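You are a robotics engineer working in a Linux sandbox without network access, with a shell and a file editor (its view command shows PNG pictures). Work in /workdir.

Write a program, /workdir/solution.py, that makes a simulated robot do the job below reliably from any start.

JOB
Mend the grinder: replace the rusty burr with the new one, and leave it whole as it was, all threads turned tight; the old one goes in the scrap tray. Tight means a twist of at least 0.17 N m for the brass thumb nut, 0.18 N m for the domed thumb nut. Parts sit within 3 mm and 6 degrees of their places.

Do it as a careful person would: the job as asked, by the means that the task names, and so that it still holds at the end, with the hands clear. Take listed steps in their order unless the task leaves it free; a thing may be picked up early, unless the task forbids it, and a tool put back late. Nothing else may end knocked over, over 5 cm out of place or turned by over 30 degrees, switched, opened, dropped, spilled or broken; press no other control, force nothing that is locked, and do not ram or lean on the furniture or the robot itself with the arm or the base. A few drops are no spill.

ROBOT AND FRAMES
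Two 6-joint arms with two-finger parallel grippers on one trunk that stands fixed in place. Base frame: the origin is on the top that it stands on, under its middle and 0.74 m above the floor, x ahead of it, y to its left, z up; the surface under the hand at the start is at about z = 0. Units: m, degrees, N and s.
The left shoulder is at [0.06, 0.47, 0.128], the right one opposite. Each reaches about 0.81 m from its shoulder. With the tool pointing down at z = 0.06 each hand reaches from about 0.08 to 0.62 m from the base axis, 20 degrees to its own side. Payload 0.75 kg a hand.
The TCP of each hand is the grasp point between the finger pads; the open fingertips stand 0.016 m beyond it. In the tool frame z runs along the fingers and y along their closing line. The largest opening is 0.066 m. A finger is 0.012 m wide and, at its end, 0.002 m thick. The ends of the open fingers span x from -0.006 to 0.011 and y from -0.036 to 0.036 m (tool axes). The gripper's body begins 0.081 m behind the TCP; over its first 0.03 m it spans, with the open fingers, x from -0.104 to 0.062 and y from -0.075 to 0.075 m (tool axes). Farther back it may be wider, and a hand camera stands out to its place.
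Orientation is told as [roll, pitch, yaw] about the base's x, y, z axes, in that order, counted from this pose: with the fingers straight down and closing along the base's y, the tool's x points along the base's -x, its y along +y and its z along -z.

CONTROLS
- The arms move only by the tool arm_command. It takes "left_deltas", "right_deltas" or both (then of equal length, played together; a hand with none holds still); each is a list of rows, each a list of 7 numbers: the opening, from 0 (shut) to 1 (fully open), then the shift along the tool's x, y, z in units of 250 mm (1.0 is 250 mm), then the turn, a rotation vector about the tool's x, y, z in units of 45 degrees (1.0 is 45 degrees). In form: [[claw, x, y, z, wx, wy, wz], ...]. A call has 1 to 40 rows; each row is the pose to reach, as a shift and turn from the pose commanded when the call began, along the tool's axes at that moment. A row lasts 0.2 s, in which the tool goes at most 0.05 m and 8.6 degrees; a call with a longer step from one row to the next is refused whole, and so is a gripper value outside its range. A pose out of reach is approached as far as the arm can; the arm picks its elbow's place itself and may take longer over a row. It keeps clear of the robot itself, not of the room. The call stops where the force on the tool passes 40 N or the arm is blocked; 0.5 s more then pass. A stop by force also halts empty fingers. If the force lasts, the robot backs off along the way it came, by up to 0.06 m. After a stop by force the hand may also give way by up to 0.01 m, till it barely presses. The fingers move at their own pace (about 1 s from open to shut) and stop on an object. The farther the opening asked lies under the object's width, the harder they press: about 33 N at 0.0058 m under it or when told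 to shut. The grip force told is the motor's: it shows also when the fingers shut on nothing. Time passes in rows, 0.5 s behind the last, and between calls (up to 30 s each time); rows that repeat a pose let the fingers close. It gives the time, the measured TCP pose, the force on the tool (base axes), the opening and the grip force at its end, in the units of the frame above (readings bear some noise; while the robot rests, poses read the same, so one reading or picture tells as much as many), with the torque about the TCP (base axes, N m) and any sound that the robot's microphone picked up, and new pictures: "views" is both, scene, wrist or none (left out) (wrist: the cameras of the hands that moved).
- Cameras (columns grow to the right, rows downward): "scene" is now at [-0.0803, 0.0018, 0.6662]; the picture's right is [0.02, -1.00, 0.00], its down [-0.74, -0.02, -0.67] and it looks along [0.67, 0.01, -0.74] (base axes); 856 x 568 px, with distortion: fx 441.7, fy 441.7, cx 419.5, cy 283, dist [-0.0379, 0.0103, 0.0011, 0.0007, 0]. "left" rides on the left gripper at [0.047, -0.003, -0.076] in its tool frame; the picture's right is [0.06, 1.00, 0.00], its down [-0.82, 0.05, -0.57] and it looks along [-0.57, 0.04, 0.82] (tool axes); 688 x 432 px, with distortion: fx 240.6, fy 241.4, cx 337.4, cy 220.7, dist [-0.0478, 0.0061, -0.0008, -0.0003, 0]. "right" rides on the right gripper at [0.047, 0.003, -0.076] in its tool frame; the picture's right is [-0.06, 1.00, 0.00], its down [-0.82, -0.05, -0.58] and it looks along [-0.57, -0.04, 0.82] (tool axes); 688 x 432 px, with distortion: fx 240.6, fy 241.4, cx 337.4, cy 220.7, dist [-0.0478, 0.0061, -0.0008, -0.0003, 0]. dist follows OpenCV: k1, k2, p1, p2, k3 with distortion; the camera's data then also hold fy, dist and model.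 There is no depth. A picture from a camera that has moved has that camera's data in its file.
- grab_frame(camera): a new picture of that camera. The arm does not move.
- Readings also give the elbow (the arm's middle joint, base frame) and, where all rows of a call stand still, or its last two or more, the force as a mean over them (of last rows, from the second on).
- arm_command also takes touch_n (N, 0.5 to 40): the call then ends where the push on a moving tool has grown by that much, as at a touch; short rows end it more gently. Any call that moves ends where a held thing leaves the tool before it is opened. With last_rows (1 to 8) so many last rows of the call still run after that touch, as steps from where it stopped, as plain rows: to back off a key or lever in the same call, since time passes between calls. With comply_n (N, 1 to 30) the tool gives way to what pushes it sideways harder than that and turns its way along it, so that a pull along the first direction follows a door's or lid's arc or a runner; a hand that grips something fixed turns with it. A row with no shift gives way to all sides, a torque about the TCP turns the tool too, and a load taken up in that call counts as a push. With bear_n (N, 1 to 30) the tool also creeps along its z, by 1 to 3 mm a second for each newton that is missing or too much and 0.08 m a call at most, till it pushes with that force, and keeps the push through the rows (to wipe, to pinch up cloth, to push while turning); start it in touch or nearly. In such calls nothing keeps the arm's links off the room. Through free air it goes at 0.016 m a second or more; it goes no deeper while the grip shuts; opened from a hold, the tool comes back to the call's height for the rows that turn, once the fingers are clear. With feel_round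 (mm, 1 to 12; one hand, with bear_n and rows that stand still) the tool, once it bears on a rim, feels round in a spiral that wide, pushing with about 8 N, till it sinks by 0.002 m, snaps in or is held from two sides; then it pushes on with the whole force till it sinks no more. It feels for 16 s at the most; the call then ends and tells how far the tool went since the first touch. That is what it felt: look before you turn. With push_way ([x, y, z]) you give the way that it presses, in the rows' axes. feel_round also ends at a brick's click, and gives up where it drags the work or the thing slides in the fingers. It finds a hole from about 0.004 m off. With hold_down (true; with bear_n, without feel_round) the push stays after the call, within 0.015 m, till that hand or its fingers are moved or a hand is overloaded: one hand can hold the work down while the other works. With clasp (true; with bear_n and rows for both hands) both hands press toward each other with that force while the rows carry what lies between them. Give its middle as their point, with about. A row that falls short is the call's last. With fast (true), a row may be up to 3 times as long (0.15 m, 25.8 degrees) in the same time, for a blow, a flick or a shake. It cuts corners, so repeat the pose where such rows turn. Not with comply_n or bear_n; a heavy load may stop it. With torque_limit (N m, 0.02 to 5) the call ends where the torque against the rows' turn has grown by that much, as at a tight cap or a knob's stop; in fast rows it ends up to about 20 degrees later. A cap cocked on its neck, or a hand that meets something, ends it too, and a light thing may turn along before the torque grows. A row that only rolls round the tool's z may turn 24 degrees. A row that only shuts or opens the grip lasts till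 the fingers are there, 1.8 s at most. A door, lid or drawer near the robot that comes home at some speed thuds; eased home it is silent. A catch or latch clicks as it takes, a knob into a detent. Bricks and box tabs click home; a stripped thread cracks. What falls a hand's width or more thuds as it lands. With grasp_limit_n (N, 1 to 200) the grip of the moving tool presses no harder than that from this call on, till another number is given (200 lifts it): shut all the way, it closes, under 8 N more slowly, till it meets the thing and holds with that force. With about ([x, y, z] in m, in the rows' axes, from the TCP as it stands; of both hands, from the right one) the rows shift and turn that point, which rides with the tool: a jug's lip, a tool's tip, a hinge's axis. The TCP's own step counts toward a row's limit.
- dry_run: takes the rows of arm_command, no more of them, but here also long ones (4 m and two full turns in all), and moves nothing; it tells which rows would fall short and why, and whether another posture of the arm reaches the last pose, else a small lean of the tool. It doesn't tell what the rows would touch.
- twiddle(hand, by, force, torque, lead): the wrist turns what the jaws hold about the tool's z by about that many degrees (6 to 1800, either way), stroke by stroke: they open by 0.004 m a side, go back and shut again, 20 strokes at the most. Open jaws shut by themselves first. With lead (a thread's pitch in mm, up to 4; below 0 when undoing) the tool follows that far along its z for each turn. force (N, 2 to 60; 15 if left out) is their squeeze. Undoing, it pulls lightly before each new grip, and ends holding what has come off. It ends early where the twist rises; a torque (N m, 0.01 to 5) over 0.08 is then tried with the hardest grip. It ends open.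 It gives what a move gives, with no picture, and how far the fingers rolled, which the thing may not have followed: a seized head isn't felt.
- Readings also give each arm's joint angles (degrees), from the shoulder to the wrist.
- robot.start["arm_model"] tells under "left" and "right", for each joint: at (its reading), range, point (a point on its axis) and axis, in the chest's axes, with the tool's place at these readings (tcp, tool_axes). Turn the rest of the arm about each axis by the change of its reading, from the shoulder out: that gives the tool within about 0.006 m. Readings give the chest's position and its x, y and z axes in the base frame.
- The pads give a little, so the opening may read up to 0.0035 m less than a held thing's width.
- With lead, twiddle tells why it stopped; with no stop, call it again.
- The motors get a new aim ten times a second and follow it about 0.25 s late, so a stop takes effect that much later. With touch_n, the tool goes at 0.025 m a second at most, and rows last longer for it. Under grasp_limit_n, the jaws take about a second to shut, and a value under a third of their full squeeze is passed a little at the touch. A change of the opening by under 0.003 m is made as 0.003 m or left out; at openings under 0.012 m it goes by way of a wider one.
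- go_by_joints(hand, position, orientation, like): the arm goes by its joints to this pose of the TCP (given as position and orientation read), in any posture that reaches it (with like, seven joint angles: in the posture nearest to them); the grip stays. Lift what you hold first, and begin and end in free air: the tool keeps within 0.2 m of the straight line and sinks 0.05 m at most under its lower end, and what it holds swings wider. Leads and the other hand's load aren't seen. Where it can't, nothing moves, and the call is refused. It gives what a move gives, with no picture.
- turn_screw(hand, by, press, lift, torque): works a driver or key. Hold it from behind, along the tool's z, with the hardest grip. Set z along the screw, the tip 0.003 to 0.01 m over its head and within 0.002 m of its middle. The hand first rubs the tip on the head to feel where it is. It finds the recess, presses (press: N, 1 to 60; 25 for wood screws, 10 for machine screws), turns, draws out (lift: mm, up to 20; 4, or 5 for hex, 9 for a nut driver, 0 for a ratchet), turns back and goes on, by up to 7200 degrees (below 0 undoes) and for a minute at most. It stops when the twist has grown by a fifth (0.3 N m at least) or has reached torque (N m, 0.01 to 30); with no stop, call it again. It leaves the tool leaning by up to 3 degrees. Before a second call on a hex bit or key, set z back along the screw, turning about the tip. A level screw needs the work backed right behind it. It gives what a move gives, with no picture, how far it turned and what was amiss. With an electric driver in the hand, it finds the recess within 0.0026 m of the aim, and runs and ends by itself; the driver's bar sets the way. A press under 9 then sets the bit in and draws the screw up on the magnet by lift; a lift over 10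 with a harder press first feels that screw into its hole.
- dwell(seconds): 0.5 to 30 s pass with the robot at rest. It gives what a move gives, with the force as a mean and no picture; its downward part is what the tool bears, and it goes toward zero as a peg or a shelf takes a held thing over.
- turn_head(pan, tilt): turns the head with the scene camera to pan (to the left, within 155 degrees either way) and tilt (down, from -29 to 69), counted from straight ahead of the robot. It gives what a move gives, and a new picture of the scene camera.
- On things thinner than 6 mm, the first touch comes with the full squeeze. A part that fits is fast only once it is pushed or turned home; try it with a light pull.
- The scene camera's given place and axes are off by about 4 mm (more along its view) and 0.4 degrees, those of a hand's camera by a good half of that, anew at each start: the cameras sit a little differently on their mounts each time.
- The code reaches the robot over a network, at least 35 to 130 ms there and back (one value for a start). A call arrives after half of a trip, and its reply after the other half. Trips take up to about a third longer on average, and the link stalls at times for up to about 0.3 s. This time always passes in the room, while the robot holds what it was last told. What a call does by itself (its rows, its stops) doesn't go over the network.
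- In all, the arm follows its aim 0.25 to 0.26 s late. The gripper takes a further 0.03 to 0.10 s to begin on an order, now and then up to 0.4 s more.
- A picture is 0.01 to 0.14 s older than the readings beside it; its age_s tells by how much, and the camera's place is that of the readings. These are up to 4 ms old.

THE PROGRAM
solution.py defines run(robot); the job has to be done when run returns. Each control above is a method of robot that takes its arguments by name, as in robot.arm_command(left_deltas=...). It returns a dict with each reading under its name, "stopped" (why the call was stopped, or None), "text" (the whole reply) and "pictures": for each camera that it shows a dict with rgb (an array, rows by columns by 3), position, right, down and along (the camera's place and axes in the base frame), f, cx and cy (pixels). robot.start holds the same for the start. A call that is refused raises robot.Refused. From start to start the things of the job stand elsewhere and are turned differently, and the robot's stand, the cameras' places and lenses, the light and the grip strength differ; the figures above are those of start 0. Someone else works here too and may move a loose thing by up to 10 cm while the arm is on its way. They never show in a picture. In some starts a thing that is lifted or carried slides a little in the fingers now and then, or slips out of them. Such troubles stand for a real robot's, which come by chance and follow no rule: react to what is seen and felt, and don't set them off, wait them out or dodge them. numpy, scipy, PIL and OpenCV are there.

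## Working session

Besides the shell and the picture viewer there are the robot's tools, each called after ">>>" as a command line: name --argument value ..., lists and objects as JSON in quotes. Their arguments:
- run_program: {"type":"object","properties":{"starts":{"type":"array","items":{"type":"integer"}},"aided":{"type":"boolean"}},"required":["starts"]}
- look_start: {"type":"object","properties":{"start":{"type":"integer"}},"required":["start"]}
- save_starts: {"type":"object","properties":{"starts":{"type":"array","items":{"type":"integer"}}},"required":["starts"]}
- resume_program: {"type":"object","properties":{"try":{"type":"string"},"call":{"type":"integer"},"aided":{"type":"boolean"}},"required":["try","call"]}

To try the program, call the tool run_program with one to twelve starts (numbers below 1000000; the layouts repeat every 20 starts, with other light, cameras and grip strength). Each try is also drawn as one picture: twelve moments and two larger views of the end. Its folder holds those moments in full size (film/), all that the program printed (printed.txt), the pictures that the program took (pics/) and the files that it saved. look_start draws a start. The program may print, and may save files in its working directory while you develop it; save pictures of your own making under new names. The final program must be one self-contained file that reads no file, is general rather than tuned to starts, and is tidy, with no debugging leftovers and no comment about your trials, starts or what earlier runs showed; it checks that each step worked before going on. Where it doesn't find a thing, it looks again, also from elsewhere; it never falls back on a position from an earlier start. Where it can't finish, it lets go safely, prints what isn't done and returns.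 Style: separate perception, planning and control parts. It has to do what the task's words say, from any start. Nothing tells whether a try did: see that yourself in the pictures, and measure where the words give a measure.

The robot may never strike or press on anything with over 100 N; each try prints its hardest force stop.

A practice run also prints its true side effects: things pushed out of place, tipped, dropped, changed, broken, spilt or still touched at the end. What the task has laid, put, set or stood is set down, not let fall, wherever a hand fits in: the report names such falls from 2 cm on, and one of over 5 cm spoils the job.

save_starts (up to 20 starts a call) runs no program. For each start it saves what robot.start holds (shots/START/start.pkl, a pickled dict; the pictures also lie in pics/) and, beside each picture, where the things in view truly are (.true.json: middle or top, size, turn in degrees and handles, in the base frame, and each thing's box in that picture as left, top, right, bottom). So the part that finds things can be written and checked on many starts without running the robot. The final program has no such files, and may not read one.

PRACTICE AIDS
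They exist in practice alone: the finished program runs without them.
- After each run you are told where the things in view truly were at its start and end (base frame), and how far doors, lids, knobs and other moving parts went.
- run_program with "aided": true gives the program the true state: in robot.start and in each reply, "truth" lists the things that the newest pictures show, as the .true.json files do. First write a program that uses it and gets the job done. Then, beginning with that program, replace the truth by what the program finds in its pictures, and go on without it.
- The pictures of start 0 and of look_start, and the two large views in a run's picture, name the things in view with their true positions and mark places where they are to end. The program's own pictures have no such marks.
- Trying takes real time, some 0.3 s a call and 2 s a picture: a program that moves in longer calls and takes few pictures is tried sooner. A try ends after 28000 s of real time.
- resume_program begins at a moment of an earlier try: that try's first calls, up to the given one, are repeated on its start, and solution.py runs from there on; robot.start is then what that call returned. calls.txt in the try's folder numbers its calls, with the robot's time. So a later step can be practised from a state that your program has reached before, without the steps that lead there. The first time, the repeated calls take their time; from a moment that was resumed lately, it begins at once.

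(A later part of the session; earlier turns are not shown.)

```bash
cd /workdir/dev; wc -l p*.py; cat p0_head.py p3a_chain.py p3b_plan.py
```

```text
   127 p0_head.py
   176 p1_shapes.py
    98 p1b_parts.py
   255 p2_fit.py
   357 p2b_world.py
    70 p3a_chain.py
   373 p3b_plan.py
   164 p4_arm.py
   695 p5_job.py
     0 parts_dev.py
  2315 total
"""Mend a coffee grinder: strip it, swap the rusty burr for the new one, and build it up again.

Lengths are in metres and angles in degrees unless a name says otherwise; poses are 4 x 4 matrices.
"""
from contextlib import suppress
from dataclasses import dataclass, replace
from functools import cached_property, lru_cache
from itertools import chain, islice, product

import cv2
import numpy as np
from scipy.ndimage import maximum_filter1d
from scipy.spatial import ConvexHull, cKDTree
from scipy.spatial.transform import Rotation

# ======================================================================================
# Geometry
# ======================================================================================

UP = np.array([0.0, 0.0, 1.0])
TOOL_DOWN = np.diag([-1.0, 1.0, -1.0])
FULL_OPENING = 0.066


class Trouble(Exception):
    """A step did not work; it may be tried again after a fresh look."""


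class Lost(Trouble):
    """A thing is not where it should be: in the hand, or at its last known place."""


class Impasse(Exception):
    """The job cannot be finished."""


def turn(rotvec):
    return cv2.Rodrigues(np.radians(np.asarray(rotvec, float)))[0]


def turn_of(matrix):
    return Rotation.from_matrix(matrix[:3, :3]).as_rotvec(degrees=True)


def pose(position=(0, 0, 0), axes=None):
    result = np.eye(4)
    result[:3, 3] = position
    if axes is not None:
        result[:3, :3] = axes
    return result


def upright(x, y, z, yaw=0.0):
    return pose((x, y, z), turn([0, 0, yaw]))


def shifted(frame, shift):
    return pose(frame[:3, 3] + shift, frame[:3, :3])


def inverse(frame):
    return pose(-frame[:3, :3].T @ frame[:3, 3], frame[:3, :3].T)


def carry(frame, points):
    return np.asarray(points, float) @ frame[:3, :3].T + frame[:3, 3]


def nudged(frame, step):
    """The frame shifted by step[:3] and turned about its origin by step[3:], both in outer axes."""
    return pose(frame[:3, 3] + step[:3], turn(step[3:]) @ frame[:3, :3])


def pivot(point, rotvec):
    """The motion that turns about a point."""
    axes = turn(rotvec)
    return pose(point - axes @ point, axes)


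def difference(frame, origin):
    """The step that nudges origin onto frame."""
    return np.r_[frame[:3, 3] - origin[:3, 3], turn_of(frame[:3, :3] @ origin[:3, :3].T)]


def between(start, end, pace, turn_pace=5.0):
    """Evenly spaced poses on the straight way from start to end, without the first."""
    step = difference(end, start)
    count = int(max(1, np.ceil(max(np.linalg.norm(step[:3]) / pace, np.linalg.norm(step[3:]) / turn_pace))))
    return [nudged(start, step * i / count) for i in range(1, count + 1)]


def distance_across(points, point):
    """Distance as seen from above."""
    return np.linalg.norm(np.asarray(points)[..., :2] - point[:2], axis=-1)


def nearest_axes(matrix):
    u, _, v = np.linalg.svd(np.asarray(matrix, float))
    return u @ v


def yaw_of(frame):
    return np.degrees(np.arctan2(frame[1, 0] - frame[0, 1], frame[0, 0] + frame[1, 1]))


def tilt_of(frame):
    return np.degrees(np.arccos(np.clip(frame[2, 2], -1, 1)))


def levelled(frame):
    return upright(*frame[:3, 3], yaw_of(frame))


def wrap(angle, period=360.0):
    return (angle + period / 2) % period - period / 2


def tool_axes(yaw, lean=0.0):
    """Fingers down, turned by yaw, then leaned about their closing line toward the camera's side."""
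    return turn([0, 0, yaw]) @ turn([0, -lean, 0]) @ TOOL_DOWN


def spread(shift, angle):
    """Covariance of a step from its standard deviations, each one number or three."""
    return np.diag(np.r_[np.broadcast_to(shift, 3), np.broadcast_to(angle, 3)] ** 2)


# ======================================================================================
# Planning
# ======================================================================================

class Chain:
    """The kinematics of one arm."""

    def __init__(self, reading, side):
        model = reading["arm_model"][side]
        chest = pose(reading["chest position"], nearest_axes(np.array(reading["chest axes"]).T))
        self.used = [i for i, axis in enumerate(model["axis"]) if np.linalg.norm(axis) > 0.5]
        self.zero = np.array(model["at"])[self.used]
        self.limits = np.array(model["range"])[self.used]
        self.points = carry(chest, np.array(model["point"])[self.used])
        self.axes = np.array(model["axis"])[self.used] @ chest[:3, :3].T
        self.axes /= np.linalg.norm(self.axes, axis=1)[:, None]
        self.shoulder = self.points[0, :2]
        self.tool = chest @ pose(model["tcp"], nearest_axes(np.array(model["tool_axes"]).T))

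    def links(self, joints):
        """The tool's pose, a point on each joint's axis, and the axes."""
        motion, points, axes = np.eye(4), [], []
        for point, axis, angle in zip(self.points, self.axes, joints - self.zero):
            points.append(carry(motion, point))
            axes.append(motion[:3, :3] @ axis)
            motion = motion @ pivot(point, axis * angle)
        return motion @ self.tool, np.array(points), np.array(axes)

    def tool_at(self, joints):
        return self.links(joints)[0]

    def forward(self, joints):
        """The tool's pose, and its step for one degree of each joint."""
        tool, points, axes = self.links(joints)
        return tool, np.vstack([np.radians(np.cross(axes, tool[:3, 3] - points)).T, axes.T])

    def blend(self, start, end, shares):
        """Joint angles along a way on which the tool's height and its distance from the shoulder change evenly."""
        def polar(tool):
            return np.array([np.linalg.norm(tool[:2, 3] - self.shoulder), tool[2, 3]])

        first, last = polar(self.tool_at(start)), polar(self.tool_at(end))
        for share in shares:
            joints = start + share * (end - start)
            tool, jacobian = self.forward(joints)
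            outward, upward = first + share * (last - first) - polar(tool)
            miss = np.r_[outward * (tool[:2, 3] - self.shoulder) / polar(tool)[0], upward, 0, 0, 0]
            yield joints + self.step(jacobian, miss)

    @staticmethod
    def step(jacobian, miss):
        """The change of the joints that makes up a small miss of the tool."""
        scale = np.array([200.0] * 3 + [1.0] * 3)
        jacobian = jacobian * scale[:, None]
        return np.linalg.solve(jacobian.T @ jacobian + 1e-4 * np.eye(6), jacobian.T @ (miss * scale))

    def solve(self, target, joints):
        """Joint angles near the given ones that reach the target, or None."""
        joints = np.array(joints, float)
        for _ in range(20):
            tool, jacobian = self.forward(joints)
            miss = difference(target, tool)
            if np.abs(miss[:3]).max() < 2.5e-5 and np.abs(miss[3:]).max() < 0.005:
                return joints
            step = self.step(jacobian, miss)
            joints += step * min(1.0, 30 / np.abs(step).max())
            joints[2] = max(joints[2], self.limits[2, 0] + 4)
        return None


PAD = np.array([0.0, 0.0, 0.010])
FINGERTIPS = np.array([[0.008, 0.0, 0.016], [-0.002, 0.0, 0.016]])
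HAND_MIDDLE = np.array([0.0, 0.0, -0.135])
HOVER = 0.045
STEEP_LEANS = (48, -38, 38, -28, 25, -15, 0)


@lru_cache(maxsize=None)
def hand_shape(opening):
    """The fingers and, with some margin, the gripper's body and the wrist, in the tool frame."""
    return Shape([*[Lump(hull) for hull in Fingers(opening).hulls],
                  block(0.03, opening / 2 + 0.035, (-0.081, -0.056)), block((0.03, 0.066), 0.025, (-0.09, -0.062)),
                  block((-0.107, 0.065), 0.079, (-0.14, -0.077)), lathe([(0.05, -0.25), (0.05, -0.14)], sides=8)])


def grasp_for(kind, yaw, lean=0.0):
    """The tool's pose in the frame of an upright part that it grips."""
    axes = tool_axes(yaw, lean)
    drop = -((FINGERTIPS - PAD) @ axes[2]).min()
    return pose((kind.tip + drop) * UP - axes @ PAD, axes)


def grip_frame(thing):
    """The frame from which grasps are counted: a part that leans is gripped as if it stood level, or more nearly so."""
    frame, tilt = thing.frame, tilt_of(thing.frame)
    if thing.fallen or tilt < 13:
        return frame if thing.fallen else levelled(frame)
    axis = np.cross(frame[:3, 2], UP)
    return pivot(carry(frame, (thing.kind.tip + 0.008) * UP), min(tilt, 20) * axis / np.linalg.norm(axis)) @ frame


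def squared(held):
    """A standing part's pose in the tool frame once the pads have pressed its axis into their plane."""
    return pivot(PAD, [np.degrees(np.arctan(held[1, 2] / held[2, 2])), 0, 0]) @ held


@dataclass
class Grasp:
    """Which arm grips a part, the tool's pose in the part's frame, and the part's width there."""
    arm: object
    frame: np.ndarray
    girth: float

    def tool(self, thing, height=0.0):
        """The tool's pose at a height on its way in, which ends along the plane of the pads."""
        tool = grip_frame(thing) @ self.frame
        way = UP - tool[2, 1] * tool[:3, 1]
        return shifted(tool, height * UP + min(height, 0.02) * (way / way[2] - UP))


@dataclass
class Turning:
    """How a hand turns a nut: between two yaws, sweep apart, of which first is the anticlockwise one."""
    first: float
    sweep: float
    strain: float

    def used(self, yaw):
        """How far a hand at this yaw has got along the clockwise stroke."""
        return wrap(self.first - self.sweep / 2 - yaw) + self.sweep / 2


class Planner:
    """Chooses arms, grips, places and ways. Goals are "seat", "tray", "aside" and "between" (the arms)."""

    def __init__(self, world, arms):
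        self.world, self.arms = world, arms
        self.turnings = {}      # the strokes chosen for this step, by arm and nut

    def next_step(self):
        """The part to move next and its goal, or None when the job is done. What has strayed is fetched first."""
        world, self.turnings = self.world, {}
        strays = [thing for thing in world.things if thing.astray]
        covers = [thing.cover for thing in world.things if thing.buried]
        stripped = [thing for thing in world.stack if thing.seated and (covers or not world.old_burr.placed)]
        steps = [(thing, "aside") for thing in [thing for thing in strays if thing.raised] + stripped + covers]
        steps += [(thing, "seat") for thing in (world.old_burr, world.new_burr, *world.stack[::-1]) if not thing.placed]
        handy = (thing for thing in strays if not steps[0][0].astray and self.plan_move(thing, "aside", None))
        thing, goal = next(chain(((thing, "aside") for thing in handy), steps), (None, None))
        return thing and (thing, "tray" if thing is world.old_burr else goal)

    def plan_move(self, thing, goal, busy_arm):
        """The part, goal and grasp of a step, or of a move that makes the step possible; None if there is none."""
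        for aim in [] if thing.fallen else [goal, "between"]:
            grasp = self.plan_take(thing, aim, busy_arm)
            if grasp is not None:
                return thing, aim, grasp
            self.world.shunned.append((thing.kind.shape, thing.frame))
        for other in self.world.loose_near(thing, 0.05):
            self.world.shunned.append((other.kind.shape, other.frame))
            standing = other is not thing and not other.fallen
            grasp = self.plan_take(other, "aside", busy_arm) if standing else self.plan_rescue(other)
            if grasp is not None:
                return other, "aside", grasp
        return None

    def joints_for(self, arm, tool):
        """True joint angles for a pose of the tool, or None where it is out of easy reach."""
        way = tool[:2, 3] - arm.chain.shoulder
        if not 0.16 < np.linalg.norm(way) < 0.72:
            return None
        bearing, senses = np.degrees(np.arctan2(way[1], way[0])), np.sign(arm.chain.axes[:, 2])
        roll = wrap(yaw_of(tool[:3, :3] @ TOOL_DOWN) - bearing)
        joints = arm.chain.solve(tool, [senses[0] * bearing, 20, 70, 0, 85, senses[5] * roll])
        if joints is None:
            return None
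        joints[5] = wrap(joints[5])
        read, limits = joints - arm.offsets, arm.chain.limits
        within = (read > limits[:, 0] + [8, 8, 14, 8, 8, 6]).all() and (read < limits[:, 1] - 6).all()
        return joints if within and abs(joints[3]) < 75 and joints[4] > 20 else None

    def gap(self, arm, joints, opening, cloud, load=None):
        """The least room round the hand, the forearm and a load (shape, pose in the tool frame)."""
        tool, points, _ = arm.chain.links(joints)
        gaps = []
        for shape, frame in [(hand_shape(round(opening, 3)), tool)] + ([(load[0], tool @ load[1])] if load else []):
            corners = carry(frame, shape.corners)
            gaps += [shape.clearance(carry(inverse(frame), cloud)).min(),
                     (corners[:, 2] - self.world.level(corners, -0.004)).min()]
        elbow, forearm = points[2], points[4] - points[2]
        high = cloud[cloud[:, 2] > min(elbow[2], points[4, 2]) - 0.08] - elbow
        along = np.clip(high @ forearm / (forearm @ forearm), 0, 1)
        return min(*gaps, np.linalg.norm(high - along[:, None] * forearm, axis=1).min(initial=1) - 0.045)

    def strain(self, arm, tool, lift, opening, cloud, load=None):
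        """How awkward it is to stand at a pose and rise from it; infinite where that cannot be done."""
        tips = carry(tool, FINGERTIPS)
        tool = shifted(tool, max(0.002 if load else 0.0, (self.world.level(tips) + 0.002 - tips[:, 2]).max()) * UP)
        low = self.joints_for(arm, tool)
        high = None if low is None else self.joints_for(arm, shifted(tool, lift * UP))
        if high is None or any(self.gap(arm, joints, opening, cloud, load) < 0.0005
                               for joints in (low, (low + high) / 2)):
            return np.inf
        beside = carry(inverse(tool), cloud[cloud[:, 2] > tool[2, 3] - 0.012])
        crowding = max(0.0, 0.015 - hand_shape(round(opening + 0.02, 3)).clearance(beside).min())
        return 0.05 * abs(low[5]) + 0.1 * abs(low[3]) + max(0.0, 40 - high[2]) + 1000 * crowding

    @staticmethod
    def burden(arm, tool, kind):
        """The strain of holding a heavy part far out, where the shoulder is too weak to raise it."""
        return 240 * kind.weight * max(0.0, distance_across(carry(tool, HAND_MIDDLE), arm.chain.shoulder) - 0.475)

    def turning(self, arm, thing):
        if (arm, thing) not in self.turnings:
            self.turnings[arm, thing] = self.plan_turning(arm, thing)
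        return self.turnings[arm, thing]

    def plan_turning(self, arm, thing):
        """The widest stroke with which an arm can turn a nut on its thread, or None."""
        kind, seat, cloud = thing.kind, self.world.seat(thing), self.world.cloud(thing)
        cloud = cloud[cloud[:, 2] > seat[2, 3] + 0.004]
        tool = upright(*seat[:3, 3]) @ grasp_for(kind, 0)
        low = self.joints_for(arm, tool)
        high = self.joints_for(arm, shifted(tool, kind.clear * UP))
        if low is None or high is None:
            return None
        rolls, sense = np.arange(-160, 161, 5), np.sign(arm.chain.axes[5, 2])
        free = [self.gap(arm, np.r_[low[:5], sense * roll], kind.opening, cloud) > 0.002 for roll in rolls]
        for count in range(37, 8, -1):
            middles = [(rolls[i] + rolls[i + count - 1]) / 2 for i in range(len(rolls) - count + 1)
                       if all(free[i:i + count])]
            if middles:
                sweep = 5.0 * (count - 1)
                return Turning(min(middles, key=abs) + sweep / 2 - sense * low[5], sweep, max(0.0, 40 - high[2]))
        return None

    def parking(self, arm, thing, for_both=False, reserve=True):
        """Free poses on the board for a part, the handiest first."""
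        world, kind = self.world, thing.kind
        taken = [carry(frame, shape.cloud) for shape, frame in world.solids(thing) + world.fixtures]
        if reserve and world.hopper.seated and thing is not world.hopper:
            for other in self.arms:
                places = self.parking(other, world.hopper, reserve=False)
                taken += [carry(frame, HOPPER.cloud) for _, frame in places[:1]]
        if world.new_burr.frame is not None and thing is not world.new_burr:
            taken.append(carry(world.new_burr.frame, circle(0.032, 0, 24)[:, :3]))
        taken += [carry(frame, shape.cloud) for shape, frame in world.shunned]
        taken = cKDTree(np.vstack(taken)[:, :2])
        footprint = kind.shape.cloud[::len(kind.shape.cloud) // 100 + 1]
        spots = world.floor_spots(0.02)
        spots = spots[(spots[:, 0] > 0.1) & (np.abs(spots[:, 1]) < 0.56)]
        reach = [distance_across(spots, other.chain.shoulder) for other in (self.arms if for_both else [arm])]
        handy = (np.max(reach, 0) < 0.62) & (np.min(reach, 0) > 0.2)
        spots, reach = spots[handy], np.max(reach, 0)[handy]
        options = []
        for heading in headings(360, 90) if kind is CRANK_KIND else [np.eye(4)]:
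            axes = world.body[:3, :3] @ heading[:3, :3]
            points = spots[:, None] + footprint @ axes.T
            room = taken.query(points[..., :2])[0].min(1, initial=1)
            on_board = world.on_board(points, 0.004 if kind is HOPPER_KIND else 0.02).all(1)
            cost = np.linalg.norm(spots[:, :2] - world.seat(thing)[:2, 3], axis=1) + 8 * np.clip(0.04 - room, 0, 1)
            cost += 0.03 * abs(wrap(yaw_of(heading))) / 90 + 2 * np.clip(reach - 0.44, 0, 1) + 0.2 * ~on_board
            fits = (on_board | ~world.on_board(points, -0.025).any(1)) & (room > 0.012)
            options += [(100 * price, pose(spot, axes)) for price, spot in zip(cost[fits], spots[fits])]
        return sorted(options, key=lambda option: option[0])

    @staticmethod
    def ways_to_stand(kind, held, place):
        """Poses for a part on a place, with their prices: upright, or as near to that as the hand can lean."""
        if tilt_of(TOOL_DOWN @ held[:3, :3]) < 36:
            return [(0, place)] if kind.yaws else [(0, place @ heading) for heading in headings(360, 15)]
        leans = sorted(STEEP_LEANS, key=lambda lean: tilt_of(tool_axes(0, lean) @ held[:3, :3]) + 0.2 * abs(lean))[:2]
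        middle = np.r_[carry(place, kind.shape.middle)[:2], place[2, 3]]
        rests = [kind.resting(tool_axes(yaw, lean) @ held[:3, :3]) for lean in leans for yaw in range(0, 360, 30)]
        return [(3 * tilt_of(rest), shifted(rest, middle)) for rest in rests]

    def plan_put(self, arm, thing, held, goal):
        """The pose to give a part that lies in the tool as held, with its strain; None where there is none."""
        kind, world, cloud = thing.kind, self.world, self.world.cloud(thing)
        if goal == "seat" and tilt_of(TOOL_DOWN @ held[:3, :3]) > (6 if kind.thread else 36):
            return None
        if goal == "seat" and kind.thread:
            turning = self.turning(arm, thing)
            if turning is None:
                return None
            return turning.strain, pose(world.seat(thing)[:3, 3], tool_axes(turning.first) @ held[:3, :3])
        if goal == "seat":
            places, lift, load = [(0, world.seat(thing))], kind.clear, None
        elif goal == "tray":
            places, lift, load = [(0, upright(*world.tray[:2, 3], TRAY_FLOOR))], HOVER, None
        else:
            places, lift, load = self.parking(arm, thing, goal == "between")[:100], HOVER, (kind.shape, held)
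        options = [(price + extra + self.burden(arm, frame @ inverse(held), kind), frame) for price, place in places
                   for extra, frame in self.ways_to_stand(kind, held, place)]
        best = None
        for price, frame in sorted(options, key=lambda option: option[0]):
            if best is not None and best[0] < price + 2:
                break
            strain = price + self.strain(arm, frame @ inverse(held), lift, kind.opening, cloud, load)
            if strain < (np.inf if best is None else best[0]) and (goal != "between" or self.shared(thing, frame)):
                best = strain, frame
        return best

    def shared(self, thing, frame):
        """Whether both arms could take a part from this pose, straight from above."""
        kind, cloud = thing.kind, self.world.cloud(thing)
        return all(any(np.isfinite(self.strain(arm, frame @ grasp_for(kind, yaw), HOVER, kind.opening + 0.01, cloud))
                       for yaw in kind.yaws or range(0, 360, 60)) for arm in self.arms)

    def plan_knob(self, busy_arm):
        """The arm and the pose of its tool in which shutting the fingers centres the crank's knob, or None."""
        place = self.world.seat(self.world.crank) @ pose((*KNOB[:2], 0))
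        cloud = self.world.cloud()
        options = [(abs(lean) + (0 if arm is busy_arm else 15)
                    + self.strain(arm, tool, KNOB_KIND.clear, FULL_OPENING, cloud), arm, tool)
                   for arm in self.arms for lean in (0, 10, 20, 30, -10, -20)
                   for tool in (place @ grasp_for(KNOB_KIND, yaw, lean) for yaw in (90, -90))]
        strain, arm, tool = min(options, key=lambda option: option[0])
        return (arm, tool) if np.isfinite(strain) else None

    def grips(self, arm, thing, lean):
        """The grasps with which an arm can take a standing part, with their strains, the easiest first."""
        kind, cloud = thing.kind, self.world.cloud(thing)
        if thing.seated and kind.thread:
            turning = None if lean else self.turning(arm, thing)
            if turning is None:
                return []
            return [(turning.strain, Grasp(arm, grasp_for(kind, turning.first - yaw_of(thing.frame)), kind.girth))]
        grasps = [Grasp(arm, grasp_for(kind, yaw, lean), kind.girth) for yaw in kind.yaws or range(0, 360, 15)]
        lift = kind.clear if thing.seated else HOVER
        options = [(self.strain(arm, grasp.tool(thing), lift, kind.opening, cloud)
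                    + self.burden(arm, grasp.tool(thing), kind), grasp)
                   for grasp in grasps if self.joints_for(arm, grasp.tool(thing, lift)) is not None]
        options = sorted((option for option in options if np.isfinite(option[0])), key=lambda option: option[0])
        return options if kind.yaws else options[:1]

    def plan_take(self, thing, goal, busy_arm):
        """The grasp that brings a standing part to its goal in one go, or None."""
        best, least = None, np.inf
        for lean in (0, 10, -10, 20, -20, 30, -30):
            for arm in self.arms:
                price = abs(lean) + (0 if arm is busy_arm else 4)
                for strain, grasp in self.grips(arm, thing, lean) if price < least else []:
                    put = self.plan_put(arm, thing, inverse(grasp.frame), goal) if price + strain < least else None
                    if put is not None and price + strain + put[0] < least:
                        best, least = grasp, price + strain + put[0]
        return best

    @staticmethod
    def rough_grasps(thing):
        """All ways to pinch a part however it lies: (price, the tool's pose, girth).

        The price grows with the tilt that is left after setting it down, and where the pads meet it at a slant.
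        """
        points, axis = carry(thing.frame, thing.kind.shape.cloud), thing.frame[:3, 2]
        flat = axis if abs(axis[2]) < 0.9 else thing.frame[:3, 0]
        heading = np.degrees(np.arctan2(flat[1], flat[0]))
        for (rank, handle), skew, lean in product(enumerate(thing.kind.handles), range(0, 360, 30), STEEP_LEANS):
            axes = tool_axes(heading + skew, lean)
            tool = pose(carry(thing.frame, handle) - axes @ PAD, axes)
            tool = shifted(tool, max(0.0, points[:, 2].min() + 0.003 - carry(tool, FINGERTIPS)[:, 2].min()) * UP)
            x, y, z = (carry(inverse(tool), points) - FINGERTIPS.mean(0)).T
            pinched = y[(z < 0) & (np.abs(x) < 0.005 - 0.28 * z)]
            if len(pinched) and 0.012 < np.ptp(pinched) < FULL_OPENING - FINGER_ROOM:
                slant = abs(axes[:, 1] @ axis)
                price = 3 * tilt_of(TOOL_DOWN @ axes.T @ thing.frame[:3, :3]) + 600 * slant * (1.1 - slant) + 10 * rank
                yield price, tool @ pose((0, (pinched.min() + pinched.max()) / 2, 0)), np.ptp(pinched) - 0.002

    def plan_rescue(self, thing):
        """The grasp with which a fallen or hemmed-in part is best brought into the open and stood up, or None."""
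        cloud, options = self.world.cloud(), []
        for price, tool, girth in sorted(self.rough_grasps(thing), key=lambda option: option[0]):
            for arm in self.arms if len(options) < 8 else []:
                strain = self.strain(arm, tool, HOVER, girth + FINGER_ROOM, cloud)
                if np.isfinite(strain):
                    options.append((price + strain, Grasp(arm, inverse(grip_frame(thing)) @ tool, girth)))
        for _, grasp in sorted(options, key=lambda option: option[0]):
            if self.plan_put(grasp.arm, thing, inverse(grasp.frame), "aside") is not None:
                return grasp
        return None

    def lookouts(self, arm, point, distance, margin, slant=0):
        """Poses of the tool from which its camera has a point in clear view; first the easy ones that lean by slant."""
        cloud, solids, options = self.world.cloud(), self.world.solids(), []
        for lean, stretch in ((0, 1), (15, 1), (30, 1), (20, 1.2), (35, 1.2), (50, 1.3)):
            for yaw in range(0, 360, 30):
                axes = tool_axes(yaw, lean)
                eye = point - stretch * distance * axes @ turn([0, -18, 0]) @ UP
                tool = pose(eye - axes @ arm.mount[:3, 3], axes)
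                joints = self.joints_for(arm, tool)
                if joints is not None and self.gap(arm, joints, FULL_OPENING, cloud) > margin:
                    hidden = hidden_by(solids, eye, point[None] + [0, 0, 0.01])[0]
                    strain = 0.1 * abs(joints[5]) + 0.5 * max(0, 40 - joints[2])
                    options.append((abs(lean - slant) + 100 * (stretch - 1) + strain + 60 * hidden, tool))
        return [tool for _, tool in sorted(options, key=lambda option: option[0])]

    def route(self, arm, tool, opening, load=None, margin=0.014):
        """Joint angles to pass on the shortest clear way to a pose of the tool."""
        start, end, cloud = arm.joints + arm.offsets, self.joints_for(arm, tool), self.world.cloud()
        if end is None:
            raise Trouble(f"the {arm.side} arm cannot reach {tool[:3, 3].round(3)}")
        ends = [(arm.chain.tool_at(joints)[:3, 3], self.gap(arm, joints, opening, cloud, load))
                for joints in (start, end)]

        def raised(joints, z):
            """The pose of these joints at another height, drawn in toward the shoulder as far as it must be."""
            frame = arm.chain.tool_at(joints)
            inward = np.r_[arm.chain.shoulder - frame[:2, 3], 0]
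            for share in (0, 0.04, 0.08, 0.15, 0.25):
                found = arm.chain.solve(shifted(frame, share * inward + (z - frame[2, 3]) * UP), joints)
                if found is not None and found[2] - arm.offsets[2] > arm.chain.limits[2, 0] + 12 and found[4] < 120:
                    return found
            return joints

        def is_clear(a, b, growth):
            count = int(np.abs((b - a) * [1, 1, 1, 0.4, 0.4, 0.25]).max() / 1.2) + 2
            coarse_first = sorted(range(1, count), key=lambda index: -(index & -index))
            for joints in arm.chain.blend(a, b, np.array(coarse_first) / (count - 1)):
                position = arm.chain.tool_at(joints)[:3, 3]
                need = min(margin, *(room - 0.002 + growth * np.linalg.norm(position - point) for point, room in ends))
                if self.gap(arm, joints, opening, cloud, load) < need:
                    return False
            return True

        heights = [point[2] for point, _ in ends]
        ways = [[]]
        for z in np.r_[max(heights), np.arange(min(heights) + 0.015, 0.36, 0.025)]:
            ways += [[raised(start + share * (end - start), z)] for share in (0, 0.3, 0.5, 0.7, 1)]
            ways += [[raised(start + share * (end - start), z) for share in shares] for shares in ((0, 1), (0.2, 0.8))]
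            ways.append([raised(joints, z) for joints in (start, (start + end) / [4, 2, 2, 2, 2, 2], end)])

        def length(way):
            points = [arm.chain.tool_at(joints)[:3, 3] for joints in (start, *way, end)]
            return np.linalg.norm(np.diff(points, axis=0), axis=1).sum() + 0.02 * len(way)

        ways.sort(key=length)
        for growth in (0.2, 0.05, 0.0):
            for way in ways:
                if all(is_clear(a, b, growth) for a, b in zip([start, *way], [*way, end])):
                    return [*way, end]
        raise Trouble(f"the {arm.side} arm has no clear way to {tool[:3, 3].round(3)}")
```

```bash
cd /workdir/dev; cat p4_arm.py
```

```text
# ======================================================================================
# Control: the arms
# ======================================================================================

class Arm:
    """One arm. Its true pose is the read one, put right by joint offsets that are learnt from pictures.

    Friction holds each joint till its command leads it by some slack; the commands make up for that.
    """

    NEGLIGIBLE = np.array([0.03, 0.04, 0.04, 0.10, 0.10, 0.15])

    def __init__(self, rig, side):
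        self.rig, self.side = rig, side
        self.chain = Chain(rig.reading, side)
        self.offsets, self.lead = np.zeros(6), np.zeros(6)
        self.update()
        self.opening = min(self.width, FULL_OPENING)
        self.mount = inverse(self.pose) @ View(rig.reading["pictures"][side]).frame

    def read(self, name):
        return self.rig.reading[self.side + "_" + name]

    def update(self):
        """Takes the joint angles from the tool's read pose, which is given more finely than they are."""
        axes = Rotation.from_euler("xyz", self.read("orientation"), degrees=True).as_matrix() @ TOOL_DOWN
        coarse = np.array(self.read("joint angles"))[self.chain.used]
        fine = self.chain.solve(pose(self.read("position"), axes), coarse)
        self.joints = coarse if fine is None else fine

    @property
    def width(self):
        return self.read("grip_width")

    @property
    def pose(self):
        return self.chain.tool_at(self.joints + self.offsets)

    @property
    def yaw(self):
        return yaw_of(self.pose[:3, :3] @ TOOL_DOWN)

    def slack(self):
        """How far each joint's command must lead it; the shoulder's friction grows with the reach."""
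        reach = np.linalg.norm(self.pose[:2, 3] - self.chain.shoulder)
        return np.array([0.11, 0.1 + 0.95 * reach, 0.32, 0.04, 0.12, 0.05])

    def send(self, steps, openings=None, **options):
        """Plays poses, given from the commanded one, as the rows of one call; gives why it stopped, if it did."""
        openings = [self.opening] * len(steps) if openings is None else openings
        rows = [[float(value) for value in (opening / FULL_OPENING, *(step[:3, 3] / 0.25), *(turn_of(step) / 45))]
                for opening, step in zip(openings, steps)]
        self.opening, before = openings[-1], self.joints
        reply = self.rig.call("arm_command", **{self.side + "_deltas": rows}, **options)
        self.lead = np.zeros(6) if reply["stopped"] else self.lead + np.r_[(before - self.joints)[:5], 0]
        return reply["stopped"] or ("fell short of its aim" if "out of reach" in reply["text"] else None)

    def follow(self, path, touching=False):
        """Moves through true joint angles, a row each. In touch, what the joints fall short counts as a push."""
        before, slack = self.joints, self.slack()
        origin = inverse(self.chain.tool_at(before + self.lead))
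        reached, way, steps = before, np.zeros(6), []
        for wanted in np.array(path) - self.offsets:
            moves = np.abs(wanted - reached) > self.NEGLIGIBLE
            way, reached = np.where(moves, np.sign(wanted - reached), way), np.where(moves, wanted, reached)
            command = wanted + way * slack
            steps.append(origin @ self.chain.tool_at(command))
        stopped = self.send(steps)
        self.lead = command - self.joints
        if stopped:
            self.lead = np.zeros(6)
        elif not touching:
            went = way * (self.joints - before) > 0.1
            self.lead = np.where(went, way * slack, np.clip(self.lead, -slack, slack))
        return stopped

    def go(self, target, pace=0.012, touching=False):
        """Moves the tool along a straight line."""
        path = [self.joints + self.offsets]
        for frame in between(self.pose, target, pace):
            path.append(self.chain.solve(frame, path[-1]))
            if path[-1] is None:
                raise Trouble(f"the {self.side} arm cannot reach {target[:3, 3].round(3)}")
        return self.follow(path[1:], touching)

    def swing(self, end, pace=0.025):
        """Moves evenly in all joints to the given true angles, starting and stopping gently."""
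        start = self.joints + self.offsets
        frames = [self.chain.tool_at(joints) for joints in self.chain.blend(start, end, np.linspace(0, 1, 9))]
        steps = np.array([difference(b, a) for a, b in zip(frames, frames[1:])])
        need = 8 * (np.linalg.norm(steps.reshape(-1, 2, 3), axis=2) / [pace, 5.5]).max()
        if need > 36:
            return self.swing(next(self.chain.blend(start, end, [0.5])), pace) or self.swing(end, pace)
        shares = np.cumsum([0.5, *np.ones(int(need)), 0.5])
        return self.follow(list(self.chain.blend(start, end, shares / shares[-1])))

    def settle(self, target, side=0.0008, height=0.002, angle=1.0, tries=4):
        """Closes in on a pose in free air; gives why it stopped, if it did."""
        stopped = None
        for _ in range(tries):
            miss = difference(target, self.pose)
            if stopped or np.hypot(*miss[:2]) < side and abs(miss[2]) < height and np.linalg.norm(miss[3:]) < angle:
                break
            stopped = self.go(target)
        return stopped

    def relax(self):
        """Takes the lead off the joints, so that the tool neither creeps nor pushes on what it touches."""
        if (np.abs(self.lead) > 0.3 * self.slack()).any():
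            self.follow([self.joints + self.offsets])

    def set_opening(self, width):
        if width != self.opening:
            self.send([np.eye(4)], [width])

    def roll(self, keys, pace=23.5, **options):
        """Plays (opening, clockwise roll) keys in which the tool only turns about its own axis."""
        steps, openings, previous = [], [], 0.0
        for opening, angle in keys:
            count = max(1, int(np.ceil(abs(angle - previous) / pace)))
            steps += [upright(0, 0, 0, previous + (angle - previous) * i / count) for i in range(1, count + 1)]
            openings += [opening] * count
            previous = angle
        return self.send(steps, openings, **options)

    def picture(self):
        """A picture of the hand's camera, posed by the arm, with what the fingers cover marked."""
        view = View(self.rig.grab(self.side))
        view.frame = self.mount
        covered = np.zeros(view.covered.shape, np.uint8)
        for hull in Fingers(self.width).hulls:
            cv2.fillConvexPoly(covered, cv2.convexHull(view.project(hull).astype(np.int32)), 1)
        view.covered = cv2.dilate(covered, np.ones((7, 7), np.uint8)) > 0
        view.frame = self.pose @ self.mount
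        return view


class Rig:
    """The robot with its newest readings."""

    def __init__(self, robot):
        self.robot, self.reading = robot, dict(robot.start)
        self.arms = [Arm(self, side) for side in ("left", "right")]
        self.scene_shift = np.zeros(3)      # what the scene camera's given place is off by

    def call(self, name, **arguments):
        try:
            reply = getattr(self.robot, name)(**arguments)
        except self.robot.Refused as refusal:
            raise Trouble(f"the robot refused a move: {refusal}") from refusal
        self.reading.update(reply)
        for arm in self.arms:
            arm.update()
        return reply

    def grab(self, camera):
        return self.robot.grab_frame(camera=camera)["pictures"][camera]

    def look(self, pan, tilt):
        view = View(self.call("turn_head", pan=pan, tilt=tilt)["pictures"]["scene"])
        view.frame = shifted(view.frame, self.scene_shift)
        return view
```

```bash
cd /workdir/dev; sed -n 1,360p p5_job.py
```

```text
# ======================================================================================
# Control: skills
# ======================================================================================

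class Worker:
    """Finds, takes, carries, fits and turns parts, and checks each step."""

    TIGHT = 0.29        # twist, beyond that of free turning, to which nuts are tightened

    def __init__(self, robot):
        self.rig = Rig(robot)
        self.arms = self.rig.arms
        self.world = World([arm.chain.shoulder for arm in self.arms])
        self.alignment = Alignment(self.world, self.arms)
        self.planner = Planner(self.world, self.arms)
        self.busy = None        # the arm that is away from its rest
        self.load = None        # the thing in its hand,
        self.held = None        # that thing's pose in the tool frame, and
        self.girth = 0.0        # its width between the pads

    # ---- moving about ----

    @staticmethod
    def rest_pose(arm):
        return pose((*(arm.chain.shoulder + [0.2, 0]), 0.29), tool_axes(0))

    def travel(self, arm, tool, margin=0.014):
        """Takes a hand to a pose by a clear way, after sending the other one to its rest."""
        if self.busy is not arm:
            self.rest()
        self.busy = arm
        load = (self.load.kind.shape, self.held) if self.load else None
        for joints in self.planner.route(arm, tool, max(arm.opening, arm.width), load, margin):
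            self.check(arm, arm.swing(joints, 0.025 if load else 0.032))

    def rest(self):
        if self.busy is not None:
            self.travel(self.busy, self.rest_pose(self.busy))
            self.busy = self.busy if self.load else None

    def move(self, arm, tool, pace=0.012):
        self.check(arm, arm.go(tool, pace))

    def feel(self, arm, tool, touching=True):
        """A short move in which the load may meet something; tells whether that stopped the arm."""
        stopped = arm.go(tool, touching=touching)
        self.check_grip(arm, stopped)
        return bool(stopped)

    def check_grip(self, arm, stopped=None):
        if self.load and (abs(arm.width - self.girth) > 0.006 or "left the tool" in (stopped or "")):
            thing, self.load = self.load, None
            thing.lose(arm.pose @ self.held)
            raise Lost(f"the {thing.name} slipped out of the hand")

    def check(self, arm, stopped=None):
        """Raises if the load has left the hand or the move was cut short."""
        self.check_grip(arm, stopped)
        if stopped:
            raise Trouble(f"the {arm.side} arm {stopped}")

    # ---- looking ----

    def clear_view(self):
        for arm in self.arms:
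            self.check(arm, arm.swing(self.planner.joints_for(arm, self.rest_pose(arm))))

    def survey(self):
        """Finds the grinder on its board, and aligns both arms and the scene camera to it."""
        world = self.world
        if not any(world.take_in(view) for view in self.bench_views()):
            raise Trouble("the grinder was not found on its board")
        self.alignment.forget_body()
        seen = world.body
        for arm in reversed(self.arms):
            self.align(arm)
        shift = difference(world.body, seen)[:3]
        self.rig.scene_shift, world.board = self.rig.scene_shift + shift, shifted(world.board, shift)

    def bench_views(self, count=6):
        for pan, tilt in ((0, 56), (-24, 58), (24, 58), (0, 68), (-48, 54), (48, 54))[:count]:
            self.rest()
            yield self.rig.look(pan, tilt)

    def close_views(self, point, distance, slants=(0,)):
        """Pictures of a point from the hands' cameras, each from another side and at about the given slant."""
        arms, taken = sorted(self.arms, key=lambda arm: distance_across(point, arm.chain.shoulder)), []
        for slant in slants:
            options = ((arm, tool) for apart, arm in product((70, 20), arms)
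                       for tool in self.planner.lookouts(arm, point, distance, 0.02, slant)
                       if all(np.linalg.norm(difference(tool, other)[3:]) > apart for other in taken))
            for arm, tool in islice(options, 1):
                taken.append(tool)
                self.travel(arm, tool)
                arm.set_opening(FULL_OPENING)
                view = arm.picture()
                if point[2] > RAISED and not self.fix(arm, view, wide=True):
                    raise Trouble("the grinder is not where it was")
                yield view

    def align(self, arm):
        """Learns where an arm's camera sits and what its joints are off by."""
        target = carry(self.world.body, [0, 0, 0.11])
        for tool in self.planner.lookouts(arm, target, 0.23, 0.045)[:5]:
            self.travel(arm, tool, 0.045)
            arm.set_opening(FULL_OPENING)
            view = arm.picture()
            view.covered[:] = False
            mount = camera_mount(view, arm.mount, arm.width)
            if mount is not None:
                arm.mount = mount
                if self.fix(arm, arm.picture(), wide=True, tries=60):
                    return
        raise Trouble(f"the {arm.side} hand's camera does not find the grinder")

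    def fix(self, arm, view, wide=False, tries=12):
        """Puts an arm's pose right by the grinder in its picture; tells whether that worked."""
        world, alignment = self.world, self.alignment
        unsure = [thing for thing in world.things if thing.seated and thing is not world.hopper]
        hints = [(thing.kind.shape, thing.frame) for thing in unsure if thing.kind.thread]
        others = [(thing.kind.shape, thing.frame) for thing in unsure if not thing.kind.thread]
        if self.load:
            others.append((self.load.kind.shape, arm.pose @ self.held))

        def look(shoved):
            doubt = alignment.grown(arm, shoved)
            return see_tool(view, arm.pose, alignment.pose_doubt(arm, doubt), world.grinder(*unsure), hints, others,
                            tries if shoved else 1), doubt

        match, doubt = look(shoved=False)
        if (wide or match.share < 0.76) and self.load is not world.hopper:
            rival = look(shoved=True)
            if rival[0].worth() > 1.15 * match.worth():
                match, doubt = rival
        if match.share < 0.5 or match.count < 16:
            return False
        alignment.correct(arm, match, doubt)
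        view.frame = arm.pose @ arm.mount
        return True

    def sight(self, arm, thing, wide=False):
        """Takes a picture of a resting part and puts its place right; tells whether it was there."""
        view, kind, solids = arm.picture(), thing.kind, self.world.solids(thing)
        pinned = thing.raised and self.fix(arm, view, wide) and thing.seated
        if pinned:
            thing.frame = pose((*self.world.seat(thing)[:2, 3], thing.frame[2, 3]), thing.frame[:3, :3])
        tilt = 0.7 + 0.25 * min(tilt_of(thing.frame), 12)
        angle = [2, 1, 5] if kind is CRANK_KIND and not thing.fallen else leeway(kind, tilt, 3)
        searches = [([0.005, 0.005, 0.003] if wide else 0.002, 0.55 if pinned else 0.4)]
        for shift, least in [([0.0008, 0.0008, 0.002], 0.36)] * bool(pinned) + searches:
            match = see_part(view, kind.shape, thing.frame, shift, angle, solids, 10 if wide else 1)
            for twin in [] if thing.seated else twins(kind, match.frame):
                rival = see_part(view, kind.shape, twin, 0.002, angle, solids)
                proofs = [evidence(view, self.world, thing, each.frame) + bore_evidence(view, kind, each.frame)
                          for each in (match, rival)]
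                if rival.share > least and proofs[1] > 1.2 * max(proofs[0], 1) + 1.2:
                    thing.frame = rival.frame
                    raise Lost(f"the {thing.name} lies another way round than it seemed")
            if match.share > least and match.count >= 12:
                thing.frame = match.frame
                return True
        return pinned and not kind.thread

    def sight_load(self, arm, view, floor=0.0):
        """Puts right where the load lies in the hand: it may have swung, or slid as far down as the floor."""
        kind = self.load.kind
        expected, pads = arm.pose @ self.held, arm.pose @ pose(PAD)
        guesses = [(1 - 15 * abs(slide), shifted(expected, -slide * UP)) for slide in (0, -0.004, 0.004, 0.008, 0.012)]
        guesses += [(0.9, pivot(pads[:3, 3], swing * pads[:3, 1]) @ expected) for swing in (-12, -6, 6, 12)]
        best, merit, lowest = None, 0.0, min(floor, expected[2, 3]) - 0.0025
        for trust, guess in guesses:
            match = see_load(view, kind.shape, guess, pads, bool(kind.yaws), self.world.grinder())
            if trust * match.share > 0.3 and trust ** 2 * match.worth() > merit and match.frame[2, 3] > lowest:
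                best, merit = match, trust ** 2 * match.worth()
        if best is not None:
            self.held = inverse(arm.pose) @ best.frame
        return best is not None

    # ---- searching ----

    def search_views(self, last, zoom):
        """Pictures, each with the middle and the radius of what to search in it, beginning at a last known pose."""
        points = carry(self.world.body, [(x, y, 0) for x, y in (
            (0.16, 0), (0.12, 0.2), (-0.08, 0.2), (-0.17, 0), (-0.08, -0.2), (0.12, -0.2), (0.02, -0.42), (0.02, 0.4))])
        for point in [] if last is None else [np.r_[last[:2, 3], BOARD_TOP]]:
            yield from ((view, point, 0.2) for view in self.close_views(point, 0.27 / zoom))
        yield from ((view, self.world.body[:3, 3], 1.0) for view in self.bench_views(3))
        for point in [*points, carry(self.world.body, [0, 0, 0.09])]:
            views = self.close_views(point, 0.24 / zoom, (0, 0, 0) if point[2] > RAISED else (0,))
            yield from ((view, point, 0.17) for view in views)

    def suspects(self, thing, zoom):
        """Points at which a lost part seems to lie: likely ones as they are seen, then the best of the others."""
        doubtful = []
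        for view, near, within in self.search_views(thing.last, zoom):
            for merit, match in part_guesses(view, self.world, thing, near, within)[:2]:
                point = carry(match.frame, thing.kind.shape.middle)
                if merit > 0.82:
                    yield point
                elif merit > 0.68:
                    doubtful.append((merit, point))
        yield from (point for _, point in sorted(doubtful, key=lambda pair: -pair[0])[:5])

    def find(self, thing, zoom):
        """Looks for a part on its seat, round where it was lost, and all over the bench; tells whether it is found."""
        world, middle = self.world, thing.kind.shape.middle
        if thing.last is not None and distance_across(thing.last[:3, 3], world.seat(thing)[:3, 3]) < 0.03:
            for view in self.close_views(carry(world.seat(thing), middle), 0.18, (0, 0)):
                thing.frame = find_on_seat(view, world, thing)
                if thing.frame is not None:
                    thing.seated = True
                    return True
        checked = []
        for point in self.suspects(thing, zoom):
            if all(np.linalg.norm(point - other) > 0.02 for other in checked):
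                checked.append(point)
                views = list(self.close_views(point, 0.14 / zoom + thing.kind.shape.radius, (0, 30)))
                thing.frame = recognise(views, world, thing, point)
                if thing.frame is not None:
                    return True
        return False

    def find_tray(self, views):
        frames = (find_tray(view, self.world) for view in views)
        self.world.tray = next((frame for frame in frames if frame is not None), None)
        return self.world.tray is not None

    def find_all(self):
        """Finds whatever is lost, the larger parts first, except what may lie under a part that is still on."""
        world = self.world
        if world.tray is None and not self.find_tray(self.bench_views()):
            raise Impasse("the scrap tray was not found")
        for thing in sorted(world.things, key=lambda thing: -thing.kind.shape.radius):
            for zoom in (1, 1.3, 0.85, 1.15):
                if thing.frame is None and not thing.buried:
                    if self.find(thing, zoom):
                        thing.placed = thing is world.old_burr and world.in_tray(thing)
                    else:
                        thing.cover = world.cover_of(thing)
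            if thing.frame is None and not thing.buried:
                raise Impasse(f"the {thing.name} was not found")

    # ---- taking ----

    def approach(self, thing, grasp):
        """Brings the open fingers round a part, steering by the hand's camera."""
        arm = grasp.arm
        if self.busy is not arm:
            self.rest()
        arm.set_opening(grasp.girth + FINGER_ROOM)
        hover = min(thing.kind.clear, 0.06) if thing.seated else HOVER
        self.travel(arm, grasp.tool(thing, hover))
        for height in (0.022, 0.0):
            self.insist(arm, thing, wide=height > 0)
            arm.settle(grasp.tool(thing, arm.pose[2, 3] - grasp.tool(thing)[2, 3]), side=0.0025, angle=2)
            self.move(arm, grasp.tool(thing, height + 0.002), 0.008)
        self.sight(arm, thing)
        self.check(arm, arm.settle(grasp.tool(thing), side=0.001, height=0.0013))
        arm.relax()

    def insist(self, arm, thing, wide=False):
        """Sights a part, a second time if need be, or else gives it up as lost."""
        if not (self.sight(arm, thing, wide) or self.sight(arm, thing, wide=True)):
            thing.lose(thing.frame)
            raise Lost(f"the {thing.name} is not where it should be")

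    def take(self, thing, grasp):
        """Grips a part, undoing it if it is a nut on its thread, and lifts it clear."""
        arm, kind, world = grasp.arm, thing.kind, self.world
        self.approach(thing, grasp)
        threaded = thing.seated or thing is world.hopper and thing.raised
        clear = world.seat(thing)[2, 3] + kind.clear if threaded else thing.frame[2, 3] + 0.022
        thing.placed = False
        if thing is world.dome and thing.seated:
            world.crank.frame = world.seat(world.crank) @ CRANK_SAG
        if thing.seated and kind.thread:
            self.unscrew(arm, thing)
        else:
            arm.set_opening(0.0)
            held = inverse(arm.pose) @ thing.frame
            self.held = held if thing.fallen else squared(held)
            if thing.seated and not any(self.comes_off(arm, 0.004, limit + kind.weight) for limit in (13, 20)):
                raise Trouble(f"the {thing.name} is stuck")
        self.load, self.girth, thing.frame, thing.seated = thing, grasp.girth, None, False
        self.check(arm)
        thing.last = thing.cover = None
        self.lift(arm, clear)
        self.sight_load(arm, arm.picture())
        self.lift(arm, clear)

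    def comes_off(self, arm, step, limit):
        """Pulls at what the hand grips, step by step up to a limit of force; tells whether it rose."""
        start = arm.pose
        for aim in step * np.arange(1, 13):
            stopped = arm.go(shifted(start, aim * UP), touching=True)
            rise, pull = arm.pose[2, 3] - start[2, 3], -arm.read("wrist_force")[2]
            drags = distance_across(arm.pose[:3, 3], start[:3, 3]) > step + rise
            if stopped or drags or pull > limit + 5 * (rise > 0.0015) and rise < aim - 0.0008:
                break
            if rise > 0.004:
                return True
        arm.relax()
        return False

    def lift(self, arm, z):
        """Raises the load straight up till its underside is at z."""
        line = arm.pose
        for _ in range(8):
            rise = z - (arm.pose @ self.held)[2, 3]
            if rise < 0.003:
                return
            self.move(arm, pose((*line[:2, 3], arm.pose[2, 3] + min(rise, 0.03)), line[:3, :3]), 0.008)
            if arm.read("wrist_force")[2] < -14 - self.load.kind.weight:
                arm.relax()
                self.wiggle(arm)
        raise Trouble(f"the {self.load.name} does not come free")

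    # ---- putting ----

    def tool_for(self, frame, height=0.0):
        """The pose of the tool that holds the load at a height over a pose."""
        return shifted(frame, height * UP) @ inverse(self.held)

    def height_over(self, arm, frame):
        return (arm.pose @ self.held)[2, 3] - frame[2, 3]

    def lower(self, arm, frame, gate=None):
        """Lowers the load toward a pose till it bears on something."""
        aim, idle = self.height_over(arm, frame), 0
        while aim > -0.022 and idle < 4:
            before = self.height_over(arm, frame)
            wary = before < 0.016 or gate is not None and -0.024 < before - gate < 0.012
            step = 0.0025 if wary else 0.006
            touching = before < (gate or 0.004) + step
            aim = (min(aim, before) if touching else before) - step
            stopped = self.feel(arm, self.tool_for(frame, aim), touching)
            progress = (before - self.height_over(arm, frame)) / step
            idle = idle + 1 if progress < 0.25 else 0
            if stopped or arm.read("wrist_force")[2] + self.load.kind.weight > (7 if progress < 0.5 else 14):
                return

    def wiggle(self, arm):
        """Rocks the load a little to all sides; tells whether it sank."""
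        centre = arm.pose
        for radius in (0.001, 0.002):
            for angle in np.radians(np.arange(0, 360, 90) + 45000 * radius):
                step = np.r_[radius * np.cos(angle), radius * np.sin(angle), -0.003, 0, 0, 2 * np.cos(angle)]
                self.feel(arm, nudged(centre, step))
                if arm.pose[2, 3] < centre[2, 3] - 0.0018:
                    return True
        return False

    def release(self, arm, frame, seated=False):
        """Lets go of the load, which is then taken to be in that pose, and draws the hand up."""
        arm.relax()
        self.load.frame, self.load.seated, self.load = frame, seated, None
        arm.set_opening(self.girth + FINGER_ROOM)
        self.move(arm, shifted(arm.pose, 0.035 * UP))

    def hover(self, arm, goal, height=HOVER):
```

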